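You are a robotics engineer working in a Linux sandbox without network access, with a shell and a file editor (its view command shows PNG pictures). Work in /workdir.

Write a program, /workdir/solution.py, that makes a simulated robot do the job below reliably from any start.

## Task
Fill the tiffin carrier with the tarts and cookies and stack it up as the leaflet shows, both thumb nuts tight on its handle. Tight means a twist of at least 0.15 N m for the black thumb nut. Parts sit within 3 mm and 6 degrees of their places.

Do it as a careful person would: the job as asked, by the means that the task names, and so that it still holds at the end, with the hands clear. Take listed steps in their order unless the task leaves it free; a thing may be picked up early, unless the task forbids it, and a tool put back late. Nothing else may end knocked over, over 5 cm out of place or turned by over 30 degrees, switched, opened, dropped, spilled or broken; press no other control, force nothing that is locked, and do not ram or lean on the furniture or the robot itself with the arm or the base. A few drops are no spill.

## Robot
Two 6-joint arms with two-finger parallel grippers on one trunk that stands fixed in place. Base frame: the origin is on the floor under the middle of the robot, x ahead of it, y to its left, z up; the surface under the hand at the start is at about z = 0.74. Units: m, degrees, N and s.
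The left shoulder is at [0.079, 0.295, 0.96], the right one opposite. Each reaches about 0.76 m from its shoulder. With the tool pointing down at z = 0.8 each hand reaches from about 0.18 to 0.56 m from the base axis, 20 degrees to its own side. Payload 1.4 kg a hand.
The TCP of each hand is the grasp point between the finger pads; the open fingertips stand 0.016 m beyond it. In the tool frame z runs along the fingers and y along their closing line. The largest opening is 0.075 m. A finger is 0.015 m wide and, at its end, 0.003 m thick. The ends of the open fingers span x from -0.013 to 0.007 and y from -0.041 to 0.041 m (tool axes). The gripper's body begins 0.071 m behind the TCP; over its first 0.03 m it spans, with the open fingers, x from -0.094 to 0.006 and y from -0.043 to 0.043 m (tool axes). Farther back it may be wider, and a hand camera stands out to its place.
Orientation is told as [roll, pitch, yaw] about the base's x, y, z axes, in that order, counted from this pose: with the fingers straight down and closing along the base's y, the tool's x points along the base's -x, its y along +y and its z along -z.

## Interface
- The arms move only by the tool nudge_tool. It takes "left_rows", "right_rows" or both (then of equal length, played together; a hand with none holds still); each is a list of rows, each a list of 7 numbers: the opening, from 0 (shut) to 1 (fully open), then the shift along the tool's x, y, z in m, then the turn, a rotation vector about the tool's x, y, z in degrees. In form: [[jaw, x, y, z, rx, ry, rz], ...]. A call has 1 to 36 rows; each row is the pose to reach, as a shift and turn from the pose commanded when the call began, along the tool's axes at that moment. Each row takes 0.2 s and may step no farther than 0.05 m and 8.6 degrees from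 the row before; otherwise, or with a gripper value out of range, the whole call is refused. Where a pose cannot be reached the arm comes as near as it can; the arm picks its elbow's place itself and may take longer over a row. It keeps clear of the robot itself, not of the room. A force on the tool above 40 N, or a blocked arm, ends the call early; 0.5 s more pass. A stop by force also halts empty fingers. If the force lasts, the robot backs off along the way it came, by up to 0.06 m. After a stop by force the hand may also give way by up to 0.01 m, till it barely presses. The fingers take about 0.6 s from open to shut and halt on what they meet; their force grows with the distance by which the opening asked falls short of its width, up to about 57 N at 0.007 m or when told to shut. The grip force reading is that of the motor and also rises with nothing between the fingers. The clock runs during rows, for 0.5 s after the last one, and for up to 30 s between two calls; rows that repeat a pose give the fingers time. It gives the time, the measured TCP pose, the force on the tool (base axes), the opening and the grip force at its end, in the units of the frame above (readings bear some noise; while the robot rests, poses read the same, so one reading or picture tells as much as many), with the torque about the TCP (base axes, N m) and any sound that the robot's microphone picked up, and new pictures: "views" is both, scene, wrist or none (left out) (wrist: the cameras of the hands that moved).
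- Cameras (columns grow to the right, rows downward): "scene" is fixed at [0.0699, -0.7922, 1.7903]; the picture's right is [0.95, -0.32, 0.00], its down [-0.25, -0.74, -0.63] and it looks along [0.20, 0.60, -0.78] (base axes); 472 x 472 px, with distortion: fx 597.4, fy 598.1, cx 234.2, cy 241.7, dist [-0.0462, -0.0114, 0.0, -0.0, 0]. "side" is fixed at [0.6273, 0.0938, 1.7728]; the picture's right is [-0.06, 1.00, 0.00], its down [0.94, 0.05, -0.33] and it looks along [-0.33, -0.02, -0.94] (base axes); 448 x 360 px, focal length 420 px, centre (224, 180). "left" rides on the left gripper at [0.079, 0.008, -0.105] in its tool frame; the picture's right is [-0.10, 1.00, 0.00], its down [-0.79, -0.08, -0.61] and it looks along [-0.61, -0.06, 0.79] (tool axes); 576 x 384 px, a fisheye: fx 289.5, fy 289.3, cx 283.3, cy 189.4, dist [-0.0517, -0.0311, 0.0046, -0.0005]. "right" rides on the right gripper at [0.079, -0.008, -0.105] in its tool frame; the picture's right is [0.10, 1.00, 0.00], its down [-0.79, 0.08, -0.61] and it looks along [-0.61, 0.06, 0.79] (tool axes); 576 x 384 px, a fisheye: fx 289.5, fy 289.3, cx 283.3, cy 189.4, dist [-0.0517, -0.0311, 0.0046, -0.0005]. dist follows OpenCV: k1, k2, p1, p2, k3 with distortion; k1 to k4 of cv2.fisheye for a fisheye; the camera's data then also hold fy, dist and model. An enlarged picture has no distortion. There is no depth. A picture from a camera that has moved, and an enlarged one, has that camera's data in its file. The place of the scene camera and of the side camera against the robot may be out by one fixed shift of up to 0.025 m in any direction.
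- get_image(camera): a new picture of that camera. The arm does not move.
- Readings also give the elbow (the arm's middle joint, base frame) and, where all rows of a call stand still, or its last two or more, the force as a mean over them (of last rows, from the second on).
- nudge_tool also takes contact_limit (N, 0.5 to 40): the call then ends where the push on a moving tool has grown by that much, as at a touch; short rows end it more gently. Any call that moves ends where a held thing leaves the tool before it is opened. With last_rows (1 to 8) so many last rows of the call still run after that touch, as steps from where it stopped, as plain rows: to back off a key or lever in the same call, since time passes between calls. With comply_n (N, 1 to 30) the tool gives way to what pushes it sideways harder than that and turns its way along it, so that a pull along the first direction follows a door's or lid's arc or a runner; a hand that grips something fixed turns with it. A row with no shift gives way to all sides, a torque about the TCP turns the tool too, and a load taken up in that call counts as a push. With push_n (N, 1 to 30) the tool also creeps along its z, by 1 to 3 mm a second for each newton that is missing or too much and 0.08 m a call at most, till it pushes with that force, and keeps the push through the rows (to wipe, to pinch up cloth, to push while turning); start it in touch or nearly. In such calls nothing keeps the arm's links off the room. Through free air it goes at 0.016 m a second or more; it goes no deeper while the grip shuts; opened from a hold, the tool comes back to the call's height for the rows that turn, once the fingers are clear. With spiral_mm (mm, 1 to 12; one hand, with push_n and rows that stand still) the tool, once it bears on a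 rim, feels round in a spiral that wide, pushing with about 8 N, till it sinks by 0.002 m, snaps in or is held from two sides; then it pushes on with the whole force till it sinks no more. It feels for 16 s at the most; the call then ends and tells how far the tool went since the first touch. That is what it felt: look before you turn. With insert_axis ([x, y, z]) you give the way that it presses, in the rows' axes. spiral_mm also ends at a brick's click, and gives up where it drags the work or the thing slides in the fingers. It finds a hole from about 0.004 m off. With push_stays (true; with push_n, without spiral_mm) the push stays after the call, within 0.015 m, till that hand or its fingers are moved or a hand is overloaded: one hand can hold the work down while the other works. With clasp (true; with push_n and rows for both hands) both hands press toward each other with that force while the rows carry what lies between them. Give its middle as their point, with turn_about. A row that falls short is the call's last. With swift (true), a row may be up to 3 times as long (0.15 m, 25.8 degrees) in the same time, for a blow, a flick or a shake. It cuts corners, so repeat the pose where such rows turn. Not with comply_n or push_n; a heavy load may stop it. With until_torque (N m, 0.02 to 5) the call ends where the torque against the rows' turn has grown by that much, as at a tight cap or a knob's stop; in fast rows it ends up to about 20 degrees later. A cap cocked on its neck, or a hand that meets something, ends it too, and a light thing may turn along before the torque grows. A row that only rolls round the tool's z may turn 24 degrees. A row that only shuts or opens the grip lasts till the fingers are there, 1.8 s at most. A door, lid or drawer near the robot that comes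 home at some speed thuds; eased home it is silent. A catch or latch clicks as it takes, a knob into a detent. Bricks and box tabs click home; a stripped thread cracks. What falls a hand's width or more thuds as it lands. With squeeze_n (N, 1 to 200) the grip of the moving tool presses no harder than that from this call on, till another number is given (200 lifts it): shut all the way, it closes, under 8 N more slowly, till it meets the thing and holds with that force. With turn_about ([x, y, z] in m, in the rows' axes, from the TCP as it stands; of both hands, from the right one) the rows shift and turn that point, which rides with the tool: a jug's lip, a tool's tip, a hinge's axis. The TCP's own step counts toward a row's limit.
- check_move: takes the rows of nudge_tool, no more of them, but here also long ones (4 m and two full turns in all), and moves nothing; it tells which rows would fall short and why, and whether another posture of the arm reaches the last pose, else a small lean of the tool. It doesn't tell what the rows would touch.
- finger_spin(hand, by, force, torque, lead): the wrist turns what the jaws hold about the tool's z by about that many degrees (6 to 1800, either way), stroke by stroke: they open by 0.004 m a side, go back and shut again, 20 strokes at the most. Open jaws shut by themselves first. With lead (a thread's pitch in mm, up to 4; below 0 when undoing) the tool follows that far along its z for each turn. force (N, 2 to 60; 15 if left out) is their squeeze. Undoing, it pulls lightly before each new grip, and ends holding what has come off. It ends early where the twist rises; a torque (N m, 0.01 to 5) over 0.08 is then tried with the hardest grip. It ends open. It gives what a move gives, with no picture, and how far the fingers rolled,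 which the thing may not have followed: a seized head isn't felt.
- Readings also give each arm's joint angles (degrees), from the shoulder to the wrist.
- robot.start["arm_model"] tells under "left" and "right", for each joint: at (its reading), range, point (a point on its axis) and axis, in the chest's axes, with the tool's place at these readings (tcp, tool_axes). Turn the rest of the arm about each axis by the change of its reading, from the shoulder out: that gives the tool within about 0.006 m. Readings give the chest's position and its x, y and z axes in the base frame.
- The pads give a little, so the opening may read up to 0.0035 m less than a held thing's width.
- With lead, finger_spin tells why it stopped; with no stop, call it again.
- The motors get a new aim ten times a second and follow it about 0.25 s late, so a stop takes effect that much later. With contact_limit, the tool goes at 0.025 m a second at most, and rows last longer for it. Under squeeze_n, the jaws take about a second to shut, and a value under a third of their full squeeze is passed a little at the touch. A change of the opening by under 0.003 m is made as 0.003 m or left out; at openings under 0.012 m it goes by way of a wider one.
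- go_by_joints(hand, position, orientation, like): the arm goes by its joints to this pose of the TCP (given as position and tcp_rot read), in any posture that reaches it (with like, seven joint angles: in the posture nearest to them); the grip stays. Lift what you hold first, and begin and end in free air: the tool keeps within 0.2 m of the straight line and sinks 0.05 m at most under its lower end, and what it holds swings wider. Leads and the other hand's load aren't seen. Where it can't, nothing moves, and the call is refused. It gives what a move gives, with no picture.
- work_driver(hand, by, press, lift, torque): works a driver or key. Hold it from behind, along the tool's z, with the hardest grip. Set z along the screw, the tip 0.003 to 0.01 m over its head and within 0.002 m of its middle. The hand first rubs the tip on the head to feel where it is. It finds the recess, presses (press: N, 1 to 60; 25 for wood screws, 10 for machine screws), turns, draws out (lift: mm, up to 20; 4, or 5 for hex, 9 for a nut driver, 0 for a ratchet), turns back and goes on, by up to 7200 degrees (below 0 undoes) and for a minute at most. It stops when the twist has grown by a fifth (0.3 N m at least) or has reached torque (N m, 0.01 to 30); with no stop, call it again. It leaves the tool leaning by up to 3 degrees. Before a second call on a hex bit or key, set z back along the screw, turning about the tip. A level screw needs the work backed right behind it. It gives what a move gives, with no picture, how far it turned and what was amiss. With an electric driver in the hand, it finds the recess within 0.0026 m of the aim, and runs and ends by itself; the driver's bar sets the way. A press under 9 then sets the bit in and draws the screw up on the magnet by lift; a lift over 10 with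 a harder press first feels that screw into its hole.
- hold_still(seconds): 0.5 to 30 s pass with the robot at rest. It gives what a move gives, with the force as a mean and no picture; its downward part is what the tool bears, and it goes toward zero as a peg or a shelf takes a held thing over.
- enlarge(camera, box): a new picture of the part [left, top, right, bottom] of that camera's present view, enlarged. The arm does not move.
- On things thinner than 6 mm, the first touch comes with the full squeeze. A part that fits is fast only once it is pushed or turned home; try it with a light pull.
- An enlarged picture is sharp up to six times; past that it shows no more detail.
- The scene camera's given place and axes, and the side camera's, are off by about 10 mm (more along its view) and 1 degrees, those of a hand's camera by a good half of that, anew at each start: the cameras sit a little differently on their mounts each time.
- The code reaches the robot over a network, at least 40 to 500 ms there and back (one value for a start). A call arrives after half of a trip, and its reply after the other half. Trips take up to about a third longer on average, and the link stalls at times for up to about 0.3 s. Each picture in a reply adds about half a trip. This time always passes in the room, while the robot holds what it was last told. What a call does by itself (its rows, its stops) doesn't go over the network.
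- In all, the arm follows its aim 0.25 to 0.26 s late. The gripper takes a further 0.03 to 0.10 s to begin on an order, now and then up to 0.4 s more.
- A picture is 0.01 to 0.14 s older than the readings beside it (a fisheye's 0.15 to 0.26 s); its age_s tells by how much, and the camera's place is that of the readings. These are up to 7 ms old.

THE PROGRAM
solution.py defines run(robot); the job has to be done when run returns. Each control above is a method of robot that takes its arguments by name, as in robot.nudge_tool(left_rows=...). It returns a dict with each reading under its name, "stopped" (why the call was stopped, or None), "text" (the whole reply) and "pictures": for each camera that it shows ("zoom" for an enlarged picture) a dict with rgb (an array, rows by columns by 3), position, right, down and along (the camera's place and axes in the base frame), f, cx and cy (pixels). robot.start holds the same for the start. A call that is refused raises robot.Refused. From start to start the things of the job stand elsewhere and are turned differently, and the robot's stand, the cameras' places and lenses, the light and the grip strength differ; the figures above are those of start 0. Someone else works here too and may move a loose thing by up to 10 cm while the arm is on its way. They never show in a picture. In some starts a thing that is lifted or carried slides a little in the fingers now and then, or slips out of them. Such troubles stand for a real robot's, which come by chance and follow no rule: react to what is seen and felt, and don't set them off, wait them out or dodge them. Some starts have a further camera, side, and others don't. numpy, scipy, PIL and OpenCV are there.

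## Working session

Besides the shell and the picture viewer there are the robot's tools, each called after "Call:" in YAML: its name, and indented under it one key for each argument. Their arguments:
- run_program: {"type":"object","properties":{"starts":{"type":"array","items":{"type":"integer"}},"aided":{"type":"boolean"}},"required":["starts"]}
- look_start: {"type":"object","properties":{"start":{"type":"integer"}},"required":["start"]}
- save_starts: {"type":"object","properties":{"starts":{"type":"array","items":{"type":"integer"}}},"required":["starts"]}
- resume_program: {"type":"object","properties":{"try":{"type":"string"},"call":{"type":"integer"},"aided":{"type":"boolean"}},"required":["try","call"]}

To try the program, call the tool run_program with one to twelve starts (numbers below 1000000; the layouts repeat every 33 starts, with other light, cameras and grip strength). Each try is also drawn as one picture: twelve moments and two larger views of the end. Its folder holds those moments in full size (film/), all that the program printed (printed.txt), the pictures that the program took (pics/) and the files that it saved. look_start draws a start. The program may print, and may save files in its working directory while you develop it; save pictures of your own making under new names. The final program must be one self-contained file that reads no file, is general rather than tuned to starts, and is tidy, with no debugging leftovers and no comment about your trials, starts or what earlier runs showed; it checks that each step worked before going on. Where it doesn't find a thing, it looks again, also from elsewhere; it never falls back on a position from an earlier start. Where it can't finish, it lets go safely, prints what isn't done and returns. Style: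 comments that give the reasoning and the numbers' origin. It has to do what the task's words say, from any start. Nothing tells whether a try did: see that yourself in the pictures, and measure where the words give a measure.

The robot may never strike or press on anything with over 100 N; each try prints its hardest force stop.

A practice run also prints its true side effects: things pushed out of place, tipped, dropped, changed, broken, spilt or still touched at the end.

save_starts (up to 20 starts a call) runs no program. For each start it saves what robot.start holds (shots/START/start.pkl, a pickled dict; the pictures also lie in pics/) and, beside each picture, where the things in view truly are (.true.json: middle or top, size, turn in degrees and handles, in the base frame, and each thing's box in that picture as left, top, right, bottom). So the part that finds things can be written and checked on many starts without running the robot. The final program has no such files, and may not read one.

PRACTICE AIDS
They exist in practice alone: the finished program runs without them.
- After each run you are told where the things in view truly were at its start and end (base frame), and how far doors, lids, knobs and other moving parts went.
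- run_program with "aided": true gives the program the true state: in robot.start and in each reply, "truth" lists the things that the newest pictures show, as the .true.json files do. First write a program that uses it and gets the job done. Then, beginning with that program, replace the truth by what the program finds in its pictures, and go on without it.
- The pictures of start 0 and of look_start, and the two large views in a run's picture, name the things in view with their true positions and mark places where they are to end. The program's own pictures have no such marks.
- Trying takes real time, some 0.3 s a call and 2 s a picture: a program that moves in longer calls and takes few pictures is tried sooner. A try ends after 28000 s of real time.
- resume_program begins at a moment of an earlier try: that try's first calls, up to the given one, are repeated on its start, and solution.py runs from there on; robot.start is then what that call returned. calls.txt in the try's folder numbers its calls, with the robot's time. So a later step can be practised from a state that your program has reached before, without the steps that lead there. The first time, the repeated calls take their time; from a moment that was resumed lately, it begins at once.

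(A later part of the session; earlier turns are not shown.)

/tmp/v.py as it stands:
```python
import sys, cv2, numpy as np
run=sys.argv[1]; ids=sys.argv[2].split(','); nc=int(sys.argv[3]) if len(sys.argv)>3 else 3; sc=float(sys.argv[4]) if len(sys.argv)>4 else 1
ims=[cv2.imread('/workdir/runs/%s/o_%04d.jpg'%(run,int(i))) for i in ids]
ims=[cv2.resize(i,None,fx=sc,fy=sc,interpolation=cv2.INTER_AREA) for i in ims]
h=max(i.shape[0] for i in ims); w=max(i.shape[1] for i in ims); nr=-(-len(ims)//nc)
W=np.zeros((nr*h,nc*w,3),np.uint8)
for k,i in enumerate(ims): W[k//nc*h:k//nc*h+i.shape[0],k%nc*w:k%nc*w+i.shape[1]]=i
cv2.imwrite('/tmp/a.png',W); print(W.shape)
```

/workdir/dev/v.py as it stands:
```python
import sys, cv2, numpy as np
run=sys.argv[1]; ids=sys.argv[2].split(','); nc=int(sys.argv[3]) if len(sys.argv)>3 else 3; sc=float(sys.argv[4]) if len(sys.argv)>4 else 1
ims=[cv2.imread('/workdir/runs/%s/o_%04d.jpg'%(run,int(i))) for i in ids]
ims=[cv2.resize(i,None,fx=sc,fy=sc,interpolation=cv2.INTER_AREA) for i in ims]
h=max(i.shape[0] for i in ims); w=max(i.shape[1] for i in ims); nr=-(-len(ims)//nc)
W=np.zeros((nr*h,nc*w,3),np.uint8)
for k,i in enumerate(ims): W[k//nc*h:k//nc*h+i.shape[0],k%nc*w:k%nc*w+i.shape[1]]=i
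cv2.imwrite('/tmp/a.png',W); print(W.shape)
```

```bash
cd /workdir; sed -n 446,462p runs/057_start259/log.txt | cut -c1-330; sed -n '/^73[1-9] /p;/^74[0-9] /p;/^75[0-3] /p' runs/057_start259/calls.log | cut -c1-200; echo; grep -n "" runs/057_start253/log.txt | sed -n '/===== put_in \[.chocolate/,$p' | grep "=====\|Setback" | head -30
```

```text
===== put_in ['cashew'] 731
 731 pick cashew at 216.0 -250.0 740.0 lean 0 right cost 7.3 yaw 45 tilt -0 -> 441.5 63.7 815.9 lean 1 yaw -68 tilt -1
   736 examine cashew doubt 0.04 -> cashew lean 1 score 0.68 lead 0.34 d 1.7 1.6 1.4 (1.0s)
 736 pick cashew at 217.6 -248.1 741.4 lean 1 right cost 7.0 yaw 48 tilt 1 -> 441.5 63.7 815.9 lean 1 yaw -68 tilt -1
   739 fit cashew 0.71 d 0.1 -0.0 0.0 0.2 0.0 0.0
   742 fit cashew 0.71 d 0.3 0.4 -0.9 0.3 0.1 0.0
   746 fit cashew 0.71 d -0.1 -0.1 -0.1 0.2 0.2 0.0
   747 grip 0.0 -> 27.0 F 1.5
   750 fit cashew 0.69 d 0.1 -0.6 0.2 0.2 -0.1 -3.0
      in hand 0.6 0.2 0.4 0.1 -0.1 0.1
  [751 nudge_tool] heard: thud, thud | stopped in row 8 (right hand): the held thing left the tool; the commanded pose is now the measured one
Setback with the four cashew pastries: the cashew slipped in the fingers.
===== recover [] 751
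   752 grip 0.0 -> 0.0 F 0.1
   753 grip 9.0 -> 8.4 F 0.2
 stock 462.0 38.0 82.5 lid 470.0 210.0 740.0 0.00; handle 336.0 18.0 740.0 0.00; nut 268.0 24.0 740.0 0.02; nut 202.0 -18.0 740.0 0.00; cashew 496.0 -208.0 740.0 0.05; nut 682.0 -116.0 740.0 0.61
===== review [] 796
732 right rows 4 pos [0.4395, 0.0152, 0.9244] rot [-7.8, -17.3, 38.8] F [-3.1, -3.1, -2.5] w 31.9 gf 0.1 
733 right rows 15 pos [0.2202, -0.2457, 0.9304] rot [9.6, 1.2, 46.3] F [2.0, 1.5, 1.1] w 41.8 gf 0.0 
734 right rows 16 pos [0.2187, -0.2486, 0.812] rot [9.6, 1.6, 47.0] F [-1.6, -0.7, -0.4] w 41.8 gf 0.0 
737 right rows 11 pos [0.2199, -0.2465, 0.8121] rot [10.5, 1.0, 49.0] F [0.2, 0.1, -0.6] w 41.8 gf 0.0 
740 right rows 15 pos [0.2199, -0.2469, 0.7824] rot [10.0, 1.6, 49.2] F [0.1, -0.5, 0.7] w 41.8 gf 0.1 
743 right rows 13 pos [0.2195, -0.2458, 0.7672] rot [10.0, 1.5, 49.3] F [-0.7, -0.7, 0.1] w 41.8 gf 0.1 
744 right rows 10 pos [0.2218, -0.2464, 0.7674] rot [10.1, 1.6, 49.2] F [-0.9, 0.7, 0.4] w 41.8 gf 0.1 
747 right rows 3 pos [0.2219, -0.2466, 0.7674] rot [10.1, 1.6, 49.3] F [-0.8, 0.4, 0.5] w 27.0 gf 1.5 {'squeeze_n': 1.9}
748 right rows 8 pos [0.2216, -0.2465, 0.8109] rot [10.0, 1.6, 49.4] F [-1.5, -1.2, -0.4] w 27.0 gf 0.8 
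751 right rows 8 pos [0.2222, -0.2455, 0.9695] rot [9.9, 1.3, 49.1] F [0.7, 1.4, 1.1] w 7.8 gf 0.0 
752 right rows 3 pos [0.2222, -0.2454, 0.9695] rot [9.8, 1.3, 49.3] F [-1.2, 0.0, -0.1] w 0.0 gf 0.1 
753 right rows 3 pos [0.2221, -0.2452, 0.9695] rot [9.8, 1.3, 49.3] F [0.1, 0.1, 0.8] w 8.4 gf 0.2 

258:===== put_in ['chocolate'] 407
262:Setback with the four chocolate pastries: the chocolate is not at its place.
263:===== recover [] 418
265:===== review [] 460
282:===== put_in ['chocolate'] 488
310:===== put_in ['chocolate'] 537
338:===== put_in ['chocolate'] 580
366:===== put_in ['chocolate'] 622
394:===== review [] 666
405:===== put_in ['chocolate'] 676
434:===== review [] 721
445:===== put_in ['chocolate'] 733
451:Setback with the four chocolate pastries: the right hand fell short of its goal.
452:===== recover [] 744
454:===== review [] 785
465:===== put_in ['chocolate'] 794
494:===== review [] 833
505:===== put_in ['chocolate'] 842
534:===== review [] 888
545:===== put_in ['chocolate'] 898
557:Setback with the four chocolate pastries: the chocolate slipped in the fingers.
558:===== recover [] 917
562:===== review [] 953
573:===== put_in ['chocolate'] 964
577:Setback with the four chocolate pastries: the right hand fell short of its goal.
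578:===== recover [] 972
580:===== review [] 1015
591:===== put_in ['chocolate'] 1024
651:===== review [] 1147
678:===== put_in ['chocolate'] 1175
```

```bash
cd /workdir; cat src/d_arm.py | sed -n 75,230p; cat src/g_room.py | sed -n 45,130p
```

```text
    def set_errors(self, errors):
        """Six errors of the joints' readings, and the error of the tool's place in the start posture."""
        self.errors = errors
        self.offset = shift(*(errors[6:] + pos(self.kin.home) - pos(self.kin.forward(self.kin.at + errors[:6]))))

    def find_mount(self, pictures):
        """The camera sits up to a centimetre off its told place; the fingers' outline in its pictures tells how."""
        sides = [FINGER_CORNERS * [1, s, 1] + [0, s * self.width / 2, 0] for s in SIDES]
        lines = [line(corners[a], corners[b]) for corners in sides for a, b in FINGER_EDGES]
        outline = tuple(np.concatenate(part) for part in zip(*lines))
        seen = [(View(picture, self.told_mount), outline) for picture in pictures]
        eye, still = pos(self.told_mount), np.eye(4)
        steps = steps_around(seen[0][0], TIP, 15 * MM, 15 * MM, MM)
        spread = np.array([5 * MM] * 3 + [0.35] * 3)
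        tries = [refine(shift(*d[:3]), seen, still, spread, eye, (2, 2, 1.4, 1, 1, 0.7, 0.7))
                 for d, _ in search(still, seen, eye, steps, 0.7 * MM)]
        self.mount = inv(max(tries, key=lambda t: t[1])[0]) @ self.told_mount

    def take(self, reply):
        self.read = shift(*reply[self.side + "_position"]) @ TOOL_DOWN
        self.read[:3, :3] = Rotation.from_euler("xyz", reply[self.side + "_tcp_rot"], degrees=True).as_matrix() @ self.read[:3, :3]
        self.width = reply[self.side + "_grip_width"]
        self.reply = reply
        self.take_angles(self.kin.solve(self.read))

    def take_angles(self, angles):
        self.angles = angles
        if self.load:
            self.load.T = self.T @ self.held

    def pose_at(self, angles):
        return self.offset @ self.kin.forward(angles + self.errors[:6])

    def angles_for(self, T):
        return self.kin.solve(inv(self.offset) @ T) - self.errors[:6]

    @property
    def T(self):
        return self.pose_at(self.angles)

    def spare(self, T):
        """Degrees that each joint has to spare at T (one pose or many); those of a nearly straight elbow count for less."""
        angles = self.angles_for(T)
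        return np.minimum((angles - self.kin.limits[:, 0]) * [1, 1, 0.6, 1, 1, 1], self.kin.limits[:, 1] - angles)

    def margin(self, T):
        return self.spare(T).min(-1)

    def within_reach(self, T, margin=8.0):
        """T, moved to or from the waist as far as shoulder and elbow need for this margin, and turned as far as the wrist does."""
        out = unit((pos(T) - self.kin.waist) * [1, 1, 0])
        poses = np.array([shift(*out * d) @ T for d in sorted(span(0.15, 0.005), key=abs)])
        angles = self.angles_for(poses[np.minimum(self.spare(poses)[:, 1:3].min(1), margin).argmax()])
        return self.pose_at(np.clip(angles, *(self.kin.limits + [margin, -margin]).T))

    def call(self, name, **arguments):
        reply = getattr(self.robot, name)(**arguments)
        self.take(reply)
        return reply

    def play(self, steps, **options):
        """Play rows, given as poses relative to the tool; tells whether they ran to their end."""
        rows = [[self.opening / OPEN, *pos(S), *Rotation.from_matrix(S[:3, :3]).as_rotvec(degrees=True)] for S in steps]
        reply = self.call("nudge_tool", **{self.side + "_rows": np.round(rows, 6).tolist()}, **options)
        if self.load and "left the tool" in (reply["stopped"] or ""):
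            raise Lost("the %s slipped in the fingers" % self.load.name)
        return not reply["stopped"]

    def follow(self, path, pace=0.03, rest=1, shake=False, **options):
        """Go through the poses at up to pace (m) a row, setting out and arriving gently.

        Rows are reckoned from the measured pose, so whatever the soft joints fell short by is made up.
        """
        path = [self.T, *path]
        gaps = [gap(a, b) for a, b in zip(path, path[1:])]
        rows = np.cumsum([0] + [max(norm(d[:3]) / pace, norm(d[3:]) / 7, 1e-6) for d in gaps])
        count = math.ceil(rows[-1] + min(2.4, 2 * rows[-1]))
        strides = [min(1, 0.3 * (k + 1), 0.3 * (count - k)) for k in range(count)]
        angles = self.angles
        push = np.clip(abs(self.angles_for(path[-1]) - angles) / FRICTION - 1, 0, 1)  # small moves would overshoot
        aims = [self.kin.forward(angles + self.lead)]
        for at in np.cumsum(strides) / sum(strides) * rows[-1]:
            i = min(np.searchsorted(rows, at) - 1, len(gaps) - 1)
            before, angles = angles, self.angles_for(nudged(path[i], gaps[i] * (at - rows[i]) / (rows[i + 1] - rows[i])))
            # A joint that turns back stays put until its aim has crossed the band of its friction.
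            self.lead = np.clip(self.lead + push * (angles - before), -FRICTION, FRICTION)
            aims.append(self.kin.forward(angles + self.lead))
        if shake:
            aims += [self.kin.forward(angles + sway) for sway in SHAKE]
        aims += aims[-1:] * rest
        done = all(self.play([inv(aims[i]) @ T for T in aims[i + 1:i + 37]], **options) for i in range(0, len(aims) - 1, 36))
        self.lead = np.zeros(6) if shake else np.clip(self.lead + angles - self.angles, -FRICTION, FRICTION)
        return done

    def settle(self, T, within=0.5 * MM, tries=4):
        """Close the last millimetres to T, which friction and sag leave."""
        for _ in range(tries):
            d = gap(self.T @ shift(*TIP), T @ shift(*TIP))
            if norm(d[:3]) < within and norm(d[3:]) < 0.5:
                break
            self.follow([T], rest=0, shake=True)
            self.confirm(T, 9 * MM)

    def confirm(self, T, within):
        """Make sure that the hand has got to T; going on against what stopped it would only press harder."""
        if norm(pos(self.T) - pos(T)) > within:
            self.snags.append(self.angles_for(T))
            raise Failed("the %s hand fell short of its goal" % self.side)

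    def play_poses(self, start, poses, **options):
        """Move the aim as from start through the poses; unlike follow, this keeps up any push that is on."""
        aims = [self.kin.forward(angles) for angles in self.angles_for(np.array([start, *poses]))]
        return self.play([inv(aims[0]) @ T for T in aims[1:]], **options)

    def press(self, depth):
        """Lower the aim by depth, so that the hand bears on what it meets; a depth below 0 takes that back."""
        self.play_poses(self.T, [raised(self.T, -depth * k / 4) for k in range(1, 5)])

    def grip(self, opening, **options):
        self.opening = opening
        self.play([np.eye(4)] * 3, **options)

    def holds(self):
        """Whether the part keeps the shut fingers apart; they give, and so does a pastry."""
        return 0.4 * self.grasp.width < self.width < self.grasp.width + 3 * MM

    def picture(self):
        return self.robot.get_image(camera=self.side)["pictures"][self.side]

    def look(self, around):
        """A view from this hand's camera, enlarged to the points around.

        A picture is older than the readings beside it, so it is taken again if the arm was still creeping.
        """
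        self.lens.T = self.T @ self.mount
        u = np.clip(self.lens.project(around), 0, self.lens.size - 1)
        middle, half = (u.min(0) + u.max(0)) / 2, max(np.ptp(u, axis=0).max() / 2, 40)
        box = np.r_[np.maximum(middle - half, 0), np.minimum(middle + half, self.lens.size)].astype(int).tolist()
        for _ in range(4):
            before, view = pos(self.T), self.view_of(self.robot.enlarge(camera=self.side, box=box)["pictures"]["zoom"], self.width)
            self.take_angles(view.angles)
            if norm(pos(self.T) - before) < 0.6 * MM:
                break
        return view

    def view_of(self, picture, opening):
        angles = self.kin.solve(reported_camera(picture) @ inv(self.told_mount))
        T = self.pose_at(angles)
        view = View(picture, T @ self.mount)
        view.arm, view.angles = self, angles
        for piece in Gripper.at(opening).seen:
            view.block(apply(T, piece))
        return view


    def floor_under(self, thing):
        if self.in_carrier(thing) and self.stacked and self.stacked[-1] in TIERS:
            return self.carrier.T[2, 3] + LEVELS[self.stacked[-1]] + TIER_FLOOR
        return TABLE + BOARD_HEIGHT * self.board[cell_of(thing.middle)]

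    @staticmethod
    def own_pose(arm, point, yaw, tilt):
        side = 1 if arm.side == "left" else -1
        return tool(np.multiply(point, [1, side, 1]), yaw * side, tilt)

    def clear_test(self, arm, opening, berth):
        """A test of whether the hand, at a pose, is clear of everything, with its load over all that stands near."""
        load, balls = arm.load, self.balls(arm.load)
        balls[len(BODY):, 3] += berth
        hands = {Gripper.at(arm.width), Gripper.at(arm.width if load else opening)}

        def clear(T):
            if any(hand.lowest(T) < TABLE + 0.02 or hand.clearance(T, near_balls(balls, pos(T))) < 0.012 for hand in hands):
                return False
            if wrist_room(arm, T, balls[len(BODY):]) < 0:
                return False
            if not load:
                return True
            there = load.at(T @ arm.held)
            under, own = balls[norm(balls[:, :2] - there.middle[:2]) < load.shape.radius + 0.015 + berth], there.balls()
            return (under[:, 2] + under[:, 3]).max(initial=TABLE) + 0.012 < (own[:, 2] - own[:, 3]).min()

        return clear

    def way_to(self, arm, goal, opening, berth):
        """Three legs of poses: straight up, across by the joints at the least height that is clear, and straight down."""
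        start, clear = arm.T, self.clear_test(arm, opening, berth)
        for height in np.arange(min(start[2, 3], goal[2, 3]), 1.1, 0.015):
            up, down = ([arm.within_reach(lifted(T, h), min(arm.margin(T) + h / 0.01, 8))
                         for h in np.arange(0, max(height - T[2, 3], 0) + 0.01, 0.015)] for T in (start, goal))
            a, b = arm.angles_for(up[-1]), arm.angles_for(down[-1])
            across = [arm.pose_at(angles) for angles in np.linspace(a, b, 2 + int(abs(b - a).max() / 2.5))]
            if all(map(clear, across)):
                return up[1:], across[1:], down[-2::-1]

    def route(self, arm, goal, opening):
        """Go to goal leg by leg, since the arm cuts corners. It sags on the way, so things get 12 mm more berth if they can."""
        legs = self.way_to(arm, goal, opening, 0.012) or self.way_to(arm, goal, opening, 0.0)
        if not legs:
            raise Failed("there is no clear way for the %s hand" % arm.side)
        for k, leg in enumerate(legs):
            last = not any(legs[k + 1:])
            if leg and not arm.follow(leg[:-1] + [goal] if last else leg, rest=0, shake=last):
                raise Failed("the %s hand was stopped on its way: %s" % (arm.side, arm.reply["stopped"]))
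            arm.opening = opening  # the fingers spread only once they are up

    def go(self, arm, goal, opening=None):
        """Go to goal with the other hand out of the way, and have the fingers at this opening there."""
        self.park(self.other(arm))
        d, opening = gap(arm.T, goal), opening or arm.opening
        if norm(d[:3]) < 0.012 and norm(d[3:]) < 10:
            arm.opening = opening
            arm.follow([goal], rest=0, shake=True)
        else:
            self.route(arm, goal, opening)
        arm.confirm(goal, 0.02)

    def park(self, arm):
        rest = self.own_pose(arm, *REST)
        if norm(pos(rest) - pos(arm.T)) > 0.03:
            self.route(arm, rest, arm.opening)

    def tour(self, sway):
        """A picture from each lookout; sway shifts them all, for another look."""
        pictures = []
        for arm in self.arms:
            for point, yaw, tilt in LOOKOUTS:
                self.go(arm, arm.within_reach(self.own_pose(arm, np.add(point, [0, 0.04 * sway, 0]), yaw + 20 * sway, tilt)), OPEN)
                pictures.append((arm, arm.picture()))
        return pictures

    def first_survey(self):
        """Calibrate the cameras and the arms, and find everything."""
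        pictures = []
        for sway in (0, 1, -1):
            pictures += self.tour(sway)
            for arm in self.arms:
                arm.find_mount([picture for owner, picture in pictures if owner is arm])
                arm.set_errors(np.zeros(9))
            views = [arm.view_of(picture, OPEN) for arm, picture in pictures]
            align_views(self.arms, views)
```

```bash
cd /workdir; sed -n '282,453p' runs/057_start253/log.txt | grep -v "in hand" | cut -c1-200 | awk '!/fit base/' | head -130
```

```text
===== put_in ['chocolate'] 488
 488 pick chocolate at 192.0 -236.0 740.0 lean 0 right cost 14.9 yaw -44 tilt -10 -> 487.5 -19.3 785.4 lean 0 yaw 130 tilt -10
   493 examine chocolate doubt 0.03 -> chocolate lean 1 score 0.78 lead 0.50 d -0.1 0.5 5.5 (1.2s)
 493 pick chocolate at 191.8 -235.8 745.5 lean 1 right cost 13.3 yaw -14 tilt -20 -> 487.5 -19.3 785.4 lean 0 yaw 143 tilt -20
   498 fit chocolate 0.87 d -0.5 -0.8 -0.3 -0.1 -0.0 0.0
   501 fit chocolate 0.87 d 0.1 0.0 0.0 -0.1 -0.1 0.0
   505 fit chocolate 0.85 d -0.3 0.5 0.1 0.0 -0.1 0.0
   506 grip 0.0 -> 27.1 F 1.4
   509 fit chocolate 0.91 d 0.4 -1.1 -0.9 0.1 -0.6 0.4
   514 fit chocolate 0.91 d 0.2 0.2 -0.9 1.2 -0.3 -0.6
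   521 fit chocolate 0.90 d -0.0 0.2 -0.4 1.1 -0.4 -0.3
   525 fit chocolate 0.90 d -0.1 0.4 -0.3 1.7 0.0 -0.6
   529 fit chocolate 0.90 d -0.1 0.2 -0.1 1.3 0.0 -0.3
      SET chocolate -23.5 -21.2 43.1 yaw 143 tilt -20
   532 grip 35.4 -> 35.0 F 0.0
   534 grip 32.2 -> 31.1 F 0.0
   537 fit chocolate 0.89 d 1.0 -1.8 0.0 0.0 0.1 -0.0
      AFTER -24.0 -23.5 41.9
===== put_in ['chocolate'] 537
 537 pick chocolate at 230.0 -70.0 740.0 lean 0 right cost 7.2 yaw 78 tilt 20 -> 492.1 25.7 785.4 lean 0 yaw 26 tilt 20
   542 examine chocolate doubt 0.03 -> chocolate lean 1 score 0.77 lead 0.41 d -1.1 -0.8 3.5 (0.7s)
 542 pick chocolate at 228.7 -70.6 743.5 lean 1 right cost 6.9 yaw 80 tilt 21 -> 492.1 25.7 785.4 lean 0 yaw 26 tilt 20
   545 fit chocolate 0.81 d 0.4 -0.8 0.2 0.3 0.3 0.0
   548 fit chocolate 0.81 d -0.8 0.4 -0.3 0.2 0.4 -0.0
   552 fit chocolate 0.79 d 0.5 -0.3 -0.1 0.3 0.5 0.0
   553 grip 0.0 -> 26.5 F 1.8
   556 fit chocolate 0.77 d 0.5 0.9 0.3 0.4 0.5 -3.1
   560 fit chocolate 0.81 d 0.7 1.0 -0.8 0.6 0.1 -0.6
   566 fit chocolate 0.78 d 0.1 0.4 -0.1 1.1 0.3 -0.5
   569 fit chocolate 0.76 d 0.1 0.7 -0.2 1.3 0.3 -0.3
   572 fit chocolate 0.78 d 0.5 0.7 -0.2 1.3 -0.1 -0.1
      SET chocolate 21.2 -21.8 44.0 yaw 26 tilt 20
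   575 grip 35.4 -> 35.4 F 0.1
   577 grip 32.2 -> 31.5 F 0.1
   580 fit chocolate 0.83 d -1.5 -1.4 -0.0 0.1 -0.1 -0.0
      AFTER 20.7 -21.0 41.9
===== put_in ['chocolate'] 580
 580 pick chocolate at 266.0 -358.0 740.0 lean 0 right cost 7.0 yaw -63 tilt 20 -> 440.8 -12.5 784.0 lean 0 yaw 36 tilt 21
   585 examine chocolate doubt 0.06 -> chocolate lean 1 score 0.77 lead 0.44 d 1.0 2.6 3.9 (1.7s)
 585 pick chocolate at 266.9 -355.7 743.9 lean 1 right cost 6.8 yaw -60 tilt 21 -> 440.8 -12.5 784.0 lean 0 yaw 36 tilt 21
   588 fit chocolate 0.81 d -0.2 0.4 0.5 -0.7 -0.0 0.0
   591 fit chocolate 0.78 d -0.3 -0.5 -0.9 -0.4 0.1 -0.0
   594 fit chocolate 0.79 d 0.1 0.1 -0.4 -0.5 0.2 0.0
   595 grip 0.0 -> 26.9 F 1.5
   598 fit chocolate 0.83 d -0.1 -1.5 0.5 -0.4 -0.8 0.3
   602 fit chocolate 0.78 d 0.3 0.2 -0.1 0.9 -0.4 0.6
   606 fit chocolate 0.82 d -0.5 -0.4 0.3 0.7 0.1 0.2
   610 fit chocolate 0.87 d -0.5 -0.4 0.5 0.3 0.4 0.2
   614 fit chocolate 0.85 d -0.5 -0.4 0.4 0.3 0.7 0.3
      SET chocolate -22.9 22.5 44.0 yaw 35 tilt 20
   617 grip 35.4 -> 35.9 F 0.2
   619 grip 32.2 -> 32.9 F 0.0
   622 fit chocolate 0.88 d -1.0 -0.3 0.1 0.1 -0.0 -0.0
      AFTER -22.7 23.2 42.1
===== put_in ['chocolate'] 622
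 622 pick chocolate at 334.0 -220.0 748.0 lean 0 right cost 10.6 yaw -27 tilt 20 -> 446.7 31.6 784.7 lean 0 yaw -49 tilt 20
   627 examine chocolate doubt 0.07 -> chocolate lean 1 score 0.72 lead 0.47 d -1.6 3.7 2.3 (0.5s)
 627 pick chocolate at 332.4 -216.4 750.3 lean 1 right cost 8.6 yaw -15 tilt 21 -> 446.7 31.6 784.7 lean 0 yaw -49 tilt 20
   630 fit chocolate 0.77 d -0.4 -0.3 0.4 -0.2 -0.2 0.0
   633 fit chocolate 0.75 d -0.4 0.0 -0.2 -0.2 0.0 0.0
   635 fit chocolate 0.75 d -0.2 0.3 -0.4 -0.1 -0.1 0.0
   636 grip 0.0 -> 26.9 F 0.8
   638 fit chocolate 0.77 d 0.1 0.3 0.5 0.2 -0.1 -2.3
   643 fit chocolate 0.74 d 0.2 0.1 -0.1 0.2 -0.1 -1.7
   650 fit chocolate 0.82 d -0.8 0.6 0.5 0.3 1.0 -0.1
   654 fit chocolate 0.79 d -0.4 0.6 0.7 0.2 0.0 -0.5
   658 fit chocolate 0.84 d -0.3 1.3 0.6 0.9 -0.7 0.5
      SET chocolate 21.9 20.8 44.6 yaw -49 tilt 20
   661 grip 35.4 -> 35.7 F 0.0
   663 grip 32.2 -> 32.7 F 0.1
   666 fit chocolate 0.52 d -0.1 0.2 -0.0 -0.1 0.0 0.0
      AFTER 22.5 22.4 42.1
===== review [] 666
   673 examine chocolate doubt 0.00 -> chocolate lean 2 score 0.66 lead 0.27 d 0.6 -2.0 1.9 (0.7s)
   673 fit chocolate 0.79 d 0.3 0.4 0.0 -0.0 -0.2 0.0
   674 examine chocolate doubt 0.00 -> chocolate lean 0 score 0.84 lead 0.58 d -0.6 -0.1 0.2 (1.5s)
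   674 fit chocolate 0.88 d -0.1 0.0 0.0 -0.0 -0.0 -0.0
   675 examine chocolate doubt 0.00 -> chocolate lean 1 score 0.79 lead 0.52 d -1.5 -1.6 0.4 (1.9s)
   675 fit chocolate 0.80 d -0.1 -0.1 0.1 0.2 -0.2 0.0
   676 examine chocolate doubt 0.00 -> chocolate lean 23 score 0.55 lead 0.24 d 3.3 2.7 3.7 (1.3s)
   676 fit chocolate 0.58 d 0.0 0.1 -0.4 -0.1 0.0 -0.0
   filling -23.8 -23.3 41.6 | -22.3 23.1 41.9 | 20.8 -20.9 42.1  off: 28.9 17.0 46.2
===== put_in ['chocolate'] 676
 676 pick chocolate at 452.5 34.4 789.7 lean 23 right cost 12.7 yaw 138 tilt 21 -> 446.5 28.3 785.5 lean 1 yaw -49 tilt 21
   682 fit chocolate 0.45 d -0.1 0.2 -4.0 0.8 -1.5 -0.2
   686 fit chocolate 0.51 d -3.6 -1.9 -1.3 -2.4 -0.3 -0.8
   691 fit chocolate 0.54 d 0.8 -1.0 0.9 0.2 0.7 0.3
   692 grip 0.0 -> 19.8 F 5.6
   695 fit chocolate 0.60 d -2.2 -1.3 1.6 -3.6 -0.7 2.3
   700 fit chocolate 0.57 d 0.5 0.8 -4.4 1.0 -1.3 -3.1
   706 fit chocolate 0.63 d -0.8 0.7 -0.8 0.6 -4.2 -1.3
   710 fit chocolate 0.62 d 0.2 0.4 1.1 -1.2 -3.9 -1.3
   713 fit chocolate 0.60 d 1.2 0.7 0.9 -1.0 2.9 0.3
      SET chocolate 23.7 21.6 44.8 yaw -49 tilt 20
   716 grip 35.4 -> 35.7 F 0.2
   718 grip 32.2 -> 31.7 F 0.1
   721 fit chocolate 0.58 d 0.2 -2.1 0.0 -0.0 -0.1 -0.0
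      AFTER 20.2 21.8 41.9
===== review [] 721
   730 examine chocolate doubt 0.00 -> chocolate lean 1 score 0.75 lead 0.37 d 0.8 -1.9 0.7 (0.5s)
   730 fit chocolate 0.79 d 0.1 0.1 0.0 -0.0 -0.2 -0.0
   731 examine chocolate doubt 0.00 -> chocolate lean 0 score 0.84 lead 0.60 d -0.5 -0.0 0.3 (0.6s)
   731 fit chocolate 0.88 d -0.1 0.0 0.0 -0.0 -0.0 -0.0
   732 examine chocolate doubt 0.00 -> chocolate lean 1 score 0.79 lead 0.51 d -1.4 -1.7 0.6 (0.7s)
   732 fit chocolate 0.80 d -0.0 0.0 0.1 0.1 -0.3 0.0
   733 examine chocolate doubt 0.00 -> chocolate lean 27 score 0.54 lead 0.21 d 1.3 0.7 -2.2 (0.8s)
   733 fit chocolate 0.60 d 0.4 -0.0 -0.3 -0.5 -1.4 -0.7
   filling -23.9 -23.4 41.7 | -22.2 23.0 42.0 | 20.8 -21.1 42.1  off: 27.8 19.5 40.6
===== put_in ['chocolate'] 733
 733 pick chocolate at 449.4 33.0 783.7 lean 27 right cost 19.2 yaw -69 tilt 9 -> 446.0 27.9 785.2 lean 1 yaw 125 tilt 26
   739 fit chocolate 0.44 d 5.8 -2.6 -0.1 0.5 0.7 0.4
   742 fit chocolate 0.53 d 0.1 0.2 1.9 0.8 -0.9 -0.3
Setback with the four chocolate pastries: the right hand fell short of its goal.
===== recover [] 744
 stock 468.7 6.5 82.5 pink 508.0 306.0 740.0 0.00; lid 480.0 158.0 740.0 0.00; handle 566.0 -4.0 740.0 0.00; nut 530.0 -118.0 740.0 0.01; nut 266.0 -18.0 740.0 0.02; cashew 250.0 48.0 740.0 0.04; cash
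```

```bash
cd /workdir; sed -n '/^63[5-9] /p;/^64[0-9] /p;/^65[0-9] /p;/^66[0-6] /p' runs/057_start253/calls.log | cut -c1-150; python dev/v.py 057_start253 635,638,643,650,658,666,676,691 4 0.6
```

```text
636 right rows 3 pos [0.3318, -0.2144, 0.7707] rot [9.8, -17.3, -17.4] F [-1.5, -1.0, -0.2] w 26.9 gf 0.8 {'squeeze_n': 1.9}
637 right rows 8 pos [0.3305, -0.2148, 0.814] rot [10.0, -17.5, -17.5] F [-0.3, 0.0, -1.6] w 26.9 gf 1.0 
639 right rows 6 pos [0.33, -0.2154, 0.9051] rot [10.0, -17.6, -17.5] F [0.6, 0.7, -1.8] w 26.9 gf 1.2 
640 right rows 13 pos [0.4455, 0.0302, 0.9096] rot [6.7, -16.4, -51.2] F [-0.7, -2.3, -0.5] w 26.9 gf 1.5 
641 right rows 14 pos [0.4451, 0.0302, 0.8465] rot [6.5, -16.4, -51.1] F [-1.7, -0.9, 0.4] w 26.9 gf 1.3 
644 right rows 10 pos [0.4425, 0.0309, 0.8448] rot [5.9, -16.9, -50.7] F [-0.9, -0.8, 0.6] w 26.9 gf 1.6 
645 right rows 10 pos [0.445, 0.0327, 0.8436] rot [6.5, -16.7, -50.5] F [-0.3, 0.3, 0.2] w 26.9 gf 1.2 
646 right rows 16 pos [0.4446, 0.0321, 0.8091] rot [6.3, -17.0, -50.8] F [0.9, 1.6, -0.3] w 26.9 gf 1.1 
647 right rows 10 pos [0.4451, 0.033, 0.8099] rot [6.4, -16.8, -50.7] F [0.0, 0.3, 0.1] w 26.9 gf 1.2 
648 right rows 10 pos [0.4447, 0.0313, 0.8063] rot [6.0, -17.0, -50.5] F [-0.7, -1.3, 0.2] w 26.9 gf 1.6 
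651 right rows 10 pos [0.442, 0.0323, 0.8069] rot [6.5, -16.4, -50.9] F [-0.5, -1.2, -0.3] w 26.9 gf 1.3 
652 right rows 10 pos [0.4454, 0.0331, 0.811] rot [6.8, -16.6, -50.9] F [0.5, -0.7, 0.5] w 26.9 gf 1.5 
655 right rows 10 pos [0.4442, 0.0311, 0.8085] rot [6.5, -16.4, -51.0] F [3.0, 3.2, 0.7] w 19.6 gf 5.7 
656 right rows 10 pos [0.443, 0.0343, 0.8093] rot [6.6, -16.4, -50.5] F [0.5, 0.8, 0.0] w 19.6 gf 5.9 
659 right rows 10 pos [0.4422, 0.0319, 0.807] rot [6.3, -16.6, -50.8] F [1.0, 1.8, 0.2] w 19.6 gf 5.7 
660 right rows 10 pos [0.4451, 0.0325, 0.8091] rot [6.8, -16.4, -50.8] F [-0.9, -1.6, 0.1] w 19.6 gf 6.1 
661 right rows 3 pos [0.445, 0.0328, 0.8092] rot [6.8, -16.4, -50.8] F [-0.1, -0.4, 0.7] w 35.7 gf 0.0 
662 right rows 4 pos [0.444, 0.0322, 0.8183] rot [6.7, -16.4, -50.8] F [0.7, 1.6, -0.6] w 35.7 gf 0.0 
663 right rows 3 pos [0.4441, 0.032, 0.8185] rot [6.7, -16.4, -50.8] F [0.5, -0.8, -0.9] w 32.7 gf 0.1 
664 right rows 15 pos [0.4441, 0.0331, 0.8565] rot [6.8, -16.4, -51.0] F [0.3, -0.1, 0.4] w 32.7 gf 0.1 
(692, 1384, 3)
```

View /tmp/a.png

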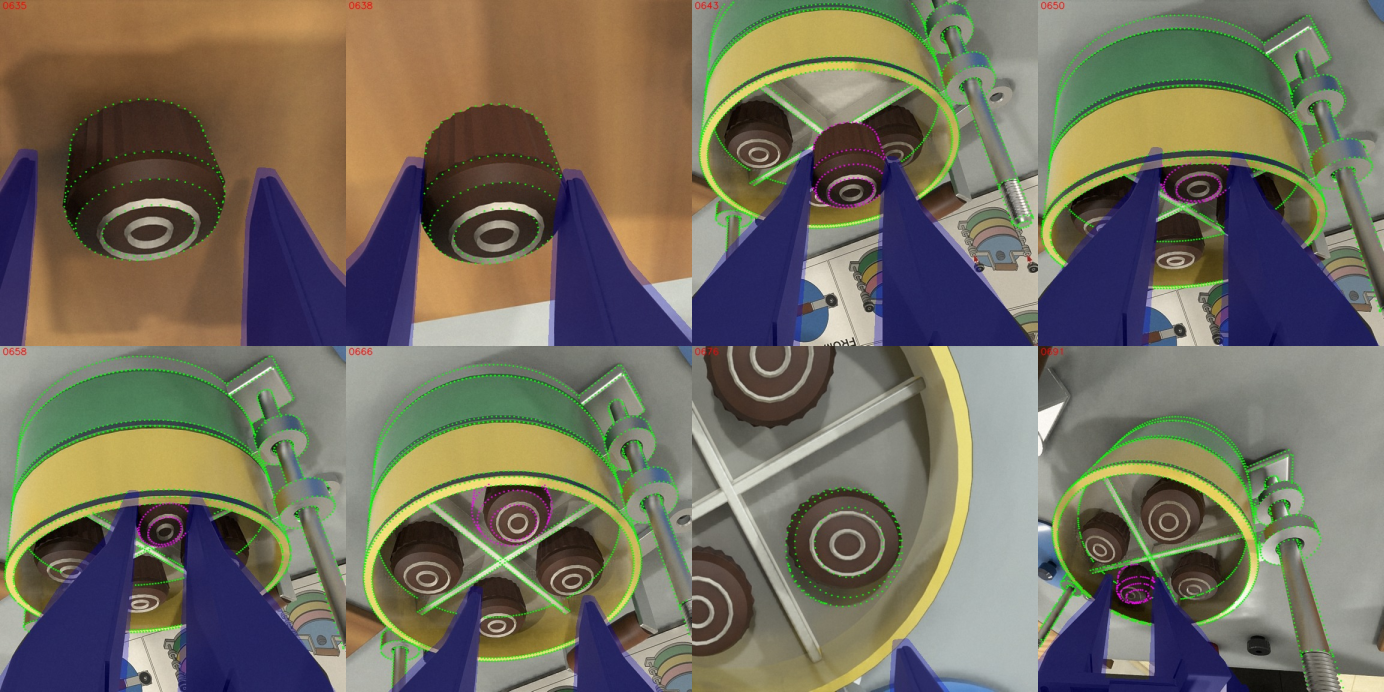

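```bash
cd /workdir; grep -n "" runs/057_start258/log.txt | sed -n '/===== stack \[.pink/,$p' | grep -v "fit base\|in hand" | grep "=====\|Setback\|pick\|grip\|stock\|examine cashew doubt 0.0[1-9]" | cut -c1-220 | sed -n '1,62p'; sed -n 1,12p runs/057_start258/log.txt | cut -c1-400
```

```text
404:===== stack ['pink'] 629
405: 629 pick pink at 653.0 520.5 740.0 lean 0 left cost 8.1 yaw 44 tilt 40 -> 417.3 126.8 811.3 lean 0 yaw -46 tilt 40
407: 634 pick pink at 652.7 523.2 744.4 lean 1 left cost 7.8 yaw 44 tilt 41 -> 417.3 126.8 811.3 lean 0 yaw -46 tilt 40
410:   647 grip 0.0 -> 1.5 F 55.0
434:   677 grip 11.0 -> 11.4 F 0.0
438:===== put_in ['cashew'] 680
439: 680 pick cashew at 440.1 -223.9 740.0 lean 0 right cost 6.5 yaw -3 tilt 20 -> 394.2 104.0 815.4 lean 0 yaw 41 tilt 20
440:   685 examine cashew doubt 0.04 -> cashew lean 1 score 0.63 lead 0.32 d 0.6 -0.1 1.9 (0.4s)
441: 685 pick cashew at 440.9 -224.1 741.9 lean 1 right cost 6.0 yaw -5 tilt 21 -> 394.2 104.0 815.4 lean 0 yaw 41 tilt 20
445:   692 grip 0.0 -> 26.7 F 1.8
458:   712 grip 35.4 -> 35.7 F 0.1
459:   714 grip 32.2 -> 32.7 F 0.1
463:===== put_in ['cashew'] 717
464: 717 pick cashew at 632.5 7.8 740.0 lean 0 right cost 34.5 yaw 30 tilt 42 -> 437.4 148.2 818.0 lean 1 yaw 45 tilt 42
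465:   722 examine cashew doubt 0.04 -> cashew lean 1 score 0.67 lead 0.38 d -2.1 1.9 4.4 (1.2s)
466: 722 pick cashew at 630.4 10.0 744.4 lean 1 right cost 6.7 yaw 29 tilt 48 -> 315.9 -0.1 740.0 lean 0 yaw 45 tilt 47
470:   734 grip 0.0 -> 26.4 F 1.7
475:   744 grip 35.4 -> 35.4 F 0.1
476: 745 pick cashew at 315.9 -0.1 740.0 lean 0 left cost 5.4 yaw -45 tilt 20 -> 437.4 148.2 818.0 lean 1 yaw 45 tilt 20
478: 751 pick cashew at 315.9 -4.0 743.9 lean 1 left cost 5.1 yaw -44 tilt 21 -> 437.0 103.6 817.5 lean 1 yaw -45 tilt 19
482:   762 grip 0.0 -> 26.7 F 2.0
495:   780 grip 35.4 -> 35.7 F 0.0
496:   782 grip 32.2 -> 31.8 F 0.1
500:===== put_in ['cashew'] 785
501: 785 pick cashew at 319.3 -229.8 740.0 lean 0 right cost 12.4 yaw 45 tilt 32 -> 439.3 147.3 815.2 lean 1 yaw 44 tilt 31
502:   790 examine cashew doubt 0.04 -> cashew lean 1 score 0.65 lead 0.36 d 0.3 0.9 3.2 (1.5s)
503: 790 pick cashew at 319.5 -228.7 743.2 lean 1 right cost 12.1 yaw 46 tilt 32 -> 439.3 147.3 815.2 lean 1 yaw 44 tilt 31
507:   800 grip 0.0 -> 25.2 F 3.8
520:   820 grip 35.4 -> 35.1 F 0.0
521:   822 grip 32.2 -> 32.1 F 0.1
525:===== put_in ['cashew'] 825
526: 825 pick cashew at 705.6 11.3 740.0 lean 0 left cost 203.8 yaw -25 tilt 55 -> 392.7 148.6 818.8 lean 1 yaw -11 tilt 54
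527:   831 examine cashew doubt 0.05 -> cashew lean 2 score 0.64 lead 0.27 d 11.1 -5.3 5.5 (0.4s)
528: 831 pick nut at 640.9 86.5 740.0 lean 0 left cost 1.3 yaw -30 tilt 42 -> 315.9 0.1 740.0 lean 0 yaw -45 tilt 42
530: 836 pick nut at 642.1 86.9 743.3 lean 0 left cost 1.0 yaw -30 tilt 42 -> 315.9 0.1 740.0 lean 0 yaw -45 tilt 42
534:   851 grip 0.0 -> 22.5 F 26.5
539:   861 grip 30.7 -> 30.3 F 0.0
540:Setback with the four cashew pastries: no hand can bring the cashew to its place.
541:===== recover [] 862
542: stock 418.3 127.1 87.5 lid 574.0 328.0 740.0 0.00; handle 468.0 256.0 740.0 0.00; nut 314.0 0.0 740.0 0.02; nut 312.0 188.0 740.0 0.03; cashew 708.0 12.0 740.0 0.05; cashew 656.0 608.0 740.0 0.73; nut 782.0 -72.0 74
543:===== review [] 903
553:===== put_in ['cashew'] 912
554: 912 pick cashew at 708.0 12.0 740.0 lean 0 left cost 216.7 yaw -25 tilt 55 -> 392.7 148.3 816.4 lean 1 yaw -41 tilt 54
555:   919 examine cashew doubt 0.05 -> cashew lean 2 score 0.62 lead 0.18 d 6.9 -5.9 1.2 (1.0s)
556: 919 pick cashew at 638.0 660.0 740.0 lean 0 left cost 116.3 yaw 25 tilt 50 -> 392.7 148.3 816.4 lean 1 yaw 69 tilt 50
558: 926 pick cashew at 656.0 608.0 740.0 lean 0 left cost 60.4 yaw 21 tilt 47 -> 392.7 148.3 816.4 lean 1 yaw 65 tilt 47
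560:Setback with the four cashew pastries: no hand can bring the cashew to its place.
561:===== recover [] 929
562: stock 418.0 128.0 90.0 lid 574.0 328.0 740.0 0.00; nut 316.0 0.0 740.0 0.03; nut 310.0 188.0 740.0 0.02; cashew 708.0 12.0 740.0 0.05; chocolate 806.0 -430.0 740.0 0.37; cashew 658.0 610.0 740.0 1.72; handle 468.0 2
563:===== review [] 969
573:===== put_in ['cashew'] 978
574: 978 pick cashew at 708.0 12.0 740.0 lean 0 left cost 218.1 yaw -25 tilt 55 -> 395.6 150.4 815.2 lean 0 yaw -41 tilt 55
575:   983 examine cashew doubt 0.05 -> cashew lean 2 score 0.63 lead 0.25 d 7.8 -5.5 5.3 (0.4s)
576: 983 pick cashew at 716.1 6.3 745.3 lean 2 right cost 126.5 yaw 24 tilt 56 -> 316.0 -48.1 740.0 lean 0 yaw 55 tilt 55
581:   1001 grip 0.0 -> 0.3 F 0.0
582:   1002 grip 41.4 -> 41.7 F 0.0
583:Setback with the four cashew pastries: the fingers did not close on the cashew.
584:===== recover [] 1002
585: stock 416.0 126.0 90.0 lid 572.0 328.0 740.0 0.00; handle 468.0 256.0 740.0 0.00; nut 314.0 0.0 740.0 0.02; nut 310.0 188.0 740.0 0.01; cashew 710.0 16.0 740.0 0.05; cashew 652.0 600.0 740.0 1.65; cashew 580.0 -490.
586:===== review [] 1038
596:===== put_in ['cashew'] 1047
597: 1047 pick cashew at 710.0 16.0 740.0 lean 0 left cost 219.0 yaw -25 tilt 55 -> 395.0 149.7 814.9 lean 0 yaw -41 tilt 55
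===== first_survey [] 0
 stock 532.5 140.3 84.5 yellow 368.6 302.6 740.0 0.00; green 395.6 456.6 740.0 0.00; pink 653.0 520.5 740.0 0.00; lid 574.3 326.6 740.0 0.00; handle 422.2 135.2 740.0 0.00; nut 640.9 86.5 740.0 0.02; nut 311.4 187.6 740.0 0.02; chocolate 305.5 -166.5 740.0 0.06; chocolate 645.4 215.2 740.0 0.05; chocolate 315.1 28.7 740.0 0.05; chocolate 696.4 148.1 740.0 0.06; pineapple 332.2 103.1 740.0 0.04; ca
===== seat_base [] 41
 41 pick handle at 422.2 135.2 740.0 lean 0 left cost 5.0 yaw -88 tilt 37 -> 468.0 256.0 740.0 lean 0 yaw -90 tilt 37
   45 fit handle 0.65 d -1.5 1.2 3.7 0.1 0.3 0.2
   48 fit handle 0.66 d -0.1 -0.6 -0.5 0.1 0.3 -0.1
   51 grip 0.0 -> 15.9 F 54.7
   54 fit handle 0.75 d 1.5 -0.4 -0.7 0.1 -1.3 -0.1
      in hand 0.6 1.7 0.4 -1.0 0.0 0.9
   59 fit handle 0.71 d 0.1 -0.2 -0.2 -0.1 -0.2 -0.1
      in hand 0.6 1.8 0.7 -1.2 -0.1 1.1
   61 grip 26.0 -> 26.1 F 0.0
```

```bash
cd /workdir; cat src/h_plan.py; cat /tmp/gr.py
```

```text
# ---------------------------------------------------------------------------------------------
# Choosing the arm, the grasp and, where one move will not do, a place on the table in between.
# ---------------------------------------------------------------------------------------------
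HOVER, CLOSE = 45 * MM, 14 * MM  # the heights over a grasp from which the part is looked at
MIDDLE = np.array([0.41, 0.0])  # here both hands reach well from many sides
# A small part let go at up to 24 degrees falls upright. One that stood on its head is laid on its side first.
LEANS = {0: 0, 12: 0.7, 24: 3, 82: 25, 88: 26, 94: 28, 100: 34}
# The places of the pastries: in the middle of each of a tier's four compartments, 31.5 mm from its axis.
COMPARTMENTS = [shift(a * 22.3 * MM, b * 22.3 * MM, TIER_FLOOR) for a in SIDES for b in SIDES]
LYING_HANDLE = shift(z=9 * MM) @ turn(x=90) @ shift(*-SHAPES["handle"].middle)


def has_fallen(thing):
    return thing.kind == "handle" and lean(thing.T) > 45


class Move:
    """An arm takes a part that stands at the pose start and sets it at end."""

    def __init__(self, cost=np.inf, arm=None, grasp=None, start=None, end=None):
        self.cost, self.arm, self.grasp, self.start, self.end = cost, arm, grasp, start, end


class Planner(Room):
    def on_carrier(self, thing, T):
        """Whether T is a small part's place in a tier or on a rod."""
        return thing.small and norm((pos(T) - pos(self.carrier.T))[:2]) < ROD_X + 5 * MM

    def is_cramped(self, thing):
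        return thing.kind == "pastry" and self.in_carrier(thing) and lean(thing.T) > 45

    def opening_for(self, thing, grasp):
        return grasp.parting if self.on_carrier(thing, thing.T) else grasp.opening

    def takes(self, thing, T):
        """All the ways to take the thing at pose T, the cheapest first."""
        starts, moves, inside = T @ SYMMETRIES[thing.kind], [], self.on_carrier(thing, T)
        balls = self.balls(thing)
        balls = near_balls(balls, pos(T)) if thing.small else balls
        cramped = self.is_cramped(thing.at(T))
        for arm in self.arms:
            for grasp in GRASPS[thing.kind] + (FISHING if cramped else []):
                poses, opening = starts @ grasp.T, self.opening_for(thing.at(T), grasp)
                cost, i = best_pose(arm, poses, opening, balls, HOVER, grasp.cost + (slant_cost(poses) if inside else 0))
                if i is not None:
                    moves.append(Move(cost * (3 if cramped else 1), arm, grasp, starts[i]))  # there room is worth a further move
        return sorted(moves, key=lambda move: move.cost)

    def revised(self, arm, thing, grasp):
        """At full stretch a part seems a centimetre off till it is seen from close by, so then the grasp is chosen anew."""
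        grasps = STRETCHING.get(thing.kind, [])
        if grasp not in grasps:
            return grasp
        poses, costs = thing.T @ np.array([g.T for g in grasps]), np.array([g.cost for g in grasps])
        _, i = best_pose(arm, poses, grasp.opening, near_balls(self.balls(thing), pos(thing.T)), 0.0, costs)
        return grasp if i is None else grasps[i]

    def best_move(self, thing, takes, ends, rise, extra=0.0):
        """The cheapest move to one of the poses ends, to which the thing comes down from rise above."""
        balls, inside, best = near_balls(self.balls(thing), pos(ends[0]), 0.33), self.on_carrier(thing, ends[0]), Move()
        for take in takes:
            if take.cost >= best.cost:
                break
            poses = ends @ take.grasp.T
            costs = extra + (slant_cost(poses) if inside else 0)
            cost, i = best_pose(take.arm, poses, take.grasp.parting, balls, rise, costs, most=best.cost - take.cost)
            if i is not None:
                best = Move(take.cost + cost, take.arm, take.grasp, take.start, ends[i])
        return best

    def free_places(self, thing, yaws, count):
        """Rows of cost and pose for places on the bare table with room for the thing, the nearest to the middle first."""
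        free = self.bare & ~footprint([t for t in self.things(thing) if not self.in_carrier(t)], 0)
        room = cv2.distanceTransform(free.astype(np.uint8), cv2.DIST_L2, 5) * CELL
        spots, rows = GROUND[::4, ::4][room[::4, ::4] > 0.03], []
        for yaw, cost in yaws.items():
            balls = moved_balls(turn(z=yaw) @ (LYING_HANDLE if has_fallen(thing) else np.eye(4)), thing.shape.balls[::3])
            spare = (room[cell_of(spots[:, None] + balls[:, :2])] - balls[:, 3]).min(1)
            costs = cost + (norm(spots - MIDDLE) / 0.08) ** 2 + (np.maximum(0.035 - spare, 0) / 0.015) ** 2
            rows += [(c, flat([*xy, TABLE], yaw)) for c, xy in zip(costs[spare > 0.012], spots[spare > 0.012])]
        chosen = []
        for cost, T in sorted(rows, key=lambda row: row[0]):
            if len(chosen) < count and all(norm(gap(T, other) * [25, 25, 0, 0, 0, 0.04]) > 1 for _, other in chosen):
                chosen.append((cost, T))
        return chosen

    def move_aside(self, thing, takes, ends=None, rise=0.0):
        """The best move to the table, costed with the move from there to one of the poses ends, if these are given."""
        postures, extra, best = [SYMMETRIES[thing.kind]], 0.0, Move()
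        if thing.small:
            turns = [(turn(y=s * a), cost) for a, cost in LEANS.items() for s in SIDES]
            if self.is_cramped(thing):  # held by top and bottom, it can only be laid on its side again
                turns += [(turn(y=82) @ turn(z=s * spin), LEANS[82]) for spin in (65, 90, 115) for s in SIDES]
            leaning = [resting(thing.at(R @ shift(*-thing.shape.middle)), 0).T for R, _ in turns]
            postures, extra = [np.concatenate([ROUND @ T for T in leaning])], np.repeat([cost for _, cost in turns], len(ROUND))
        if has_fallen(thing):  # where it lies there may be no room to stand it up, so it may be laid elsewhere first
            postures += [T @ LYING_HANDLE @ postures[0] for T in postures[0]]
        yaws = dict.fromkeys([0] if thing.small else range(0, 180, 30), 0.0)
        count = 5 if thing.small else 50 if has_fallen(thing) else 8
        for (cost, place), poses in product(self.free_places(thing, yaws, count), postures):
            move = self.best_move(thing, takes, place @ poses, HOVER, extra)
            if move.cost < best.cost:
                move.cost += 0.1 * cost
                if ends is not None:
                    move.cost += self.best_move(thing, self.takes(thing, place if thing.small else move.end), ends, rise).cost
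                best = min(best, move, key=lambda m: m.cost)
        return best

    def viewpoints(self, point):
        """Arms and poses from which to look steeply down on a point: the best, then others from other sides."""
        # The point is to lie midway between the fingertips and the picture's far edge, 18 degrees off the fingers' way.
        sight = turn(y=-18)[:3, 2]
        poses = np.concatenate([shift(*point) @ ROUND @ tool([0, 0, 0], 0, tilt) @ shift(*-(CAMERA + distance * sight))
                                for distance in (0.17, 0.21, 0.25) for tilt in (-10, *TILTS)])
        balls, eyes = near_balls(self.balls(), point, 0.4), poses[:, :3, :3] @ CAMERA + poses[:, :3, 3] - point
        extra = 8 * (1 - unit(eyes)[:, 2]) + 10 * norm(eyes)
        while True:
            (_, i), arm = min(((best_pose(arm, poses, OPEN, balls, 0.0, extra, point), arm) for arm in self.arms), key=lambda o: o[0][0])
            if i is None:
                return
            yield arm, poses[i]
            extra[poses[:, :3, 1] @ poses[i, :3, 1] > 0.7] = np.inf
import sys,re
for run in sys.argv[1:]:
    d='/workdir/runs/%s/'%run
    T={}
    for l in open(d+'calls.txt'):
        p=l.split()
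        if p and p[0].isdigit(): T[int(p[0])]=float(p[1]) if re.match(r'[\d.]+$',p[1]) else float(p[2])
    last=None; print(run)
    for l in open(d+'log.txt'):
        m=re.match(r' (\d+) pick (\w+) at (\S+) (\S+) (\S+) lean (\d+) (\w+) cost (\S+) yaw (\S+) tilt (\S+)',l)
        if m: last=m
        m=re.match(r'   (\d+) grip 0.0 -> (\S+) F (\S+)',l)
        if m and last and last.group(2) in('pineapple','chocolate','cashew'):
            n=int(m.group(1)); print('  %4d %-9s (%4.0f %4.0f) lean %2s tilt %3s w %s F %s dt %.2f'%(n,last.group(2),float(last.group(3)),float(last.group(4)),last.group(6),last.group(10),m.group(2),m.group(3),T[n]-T[n-1]))
```

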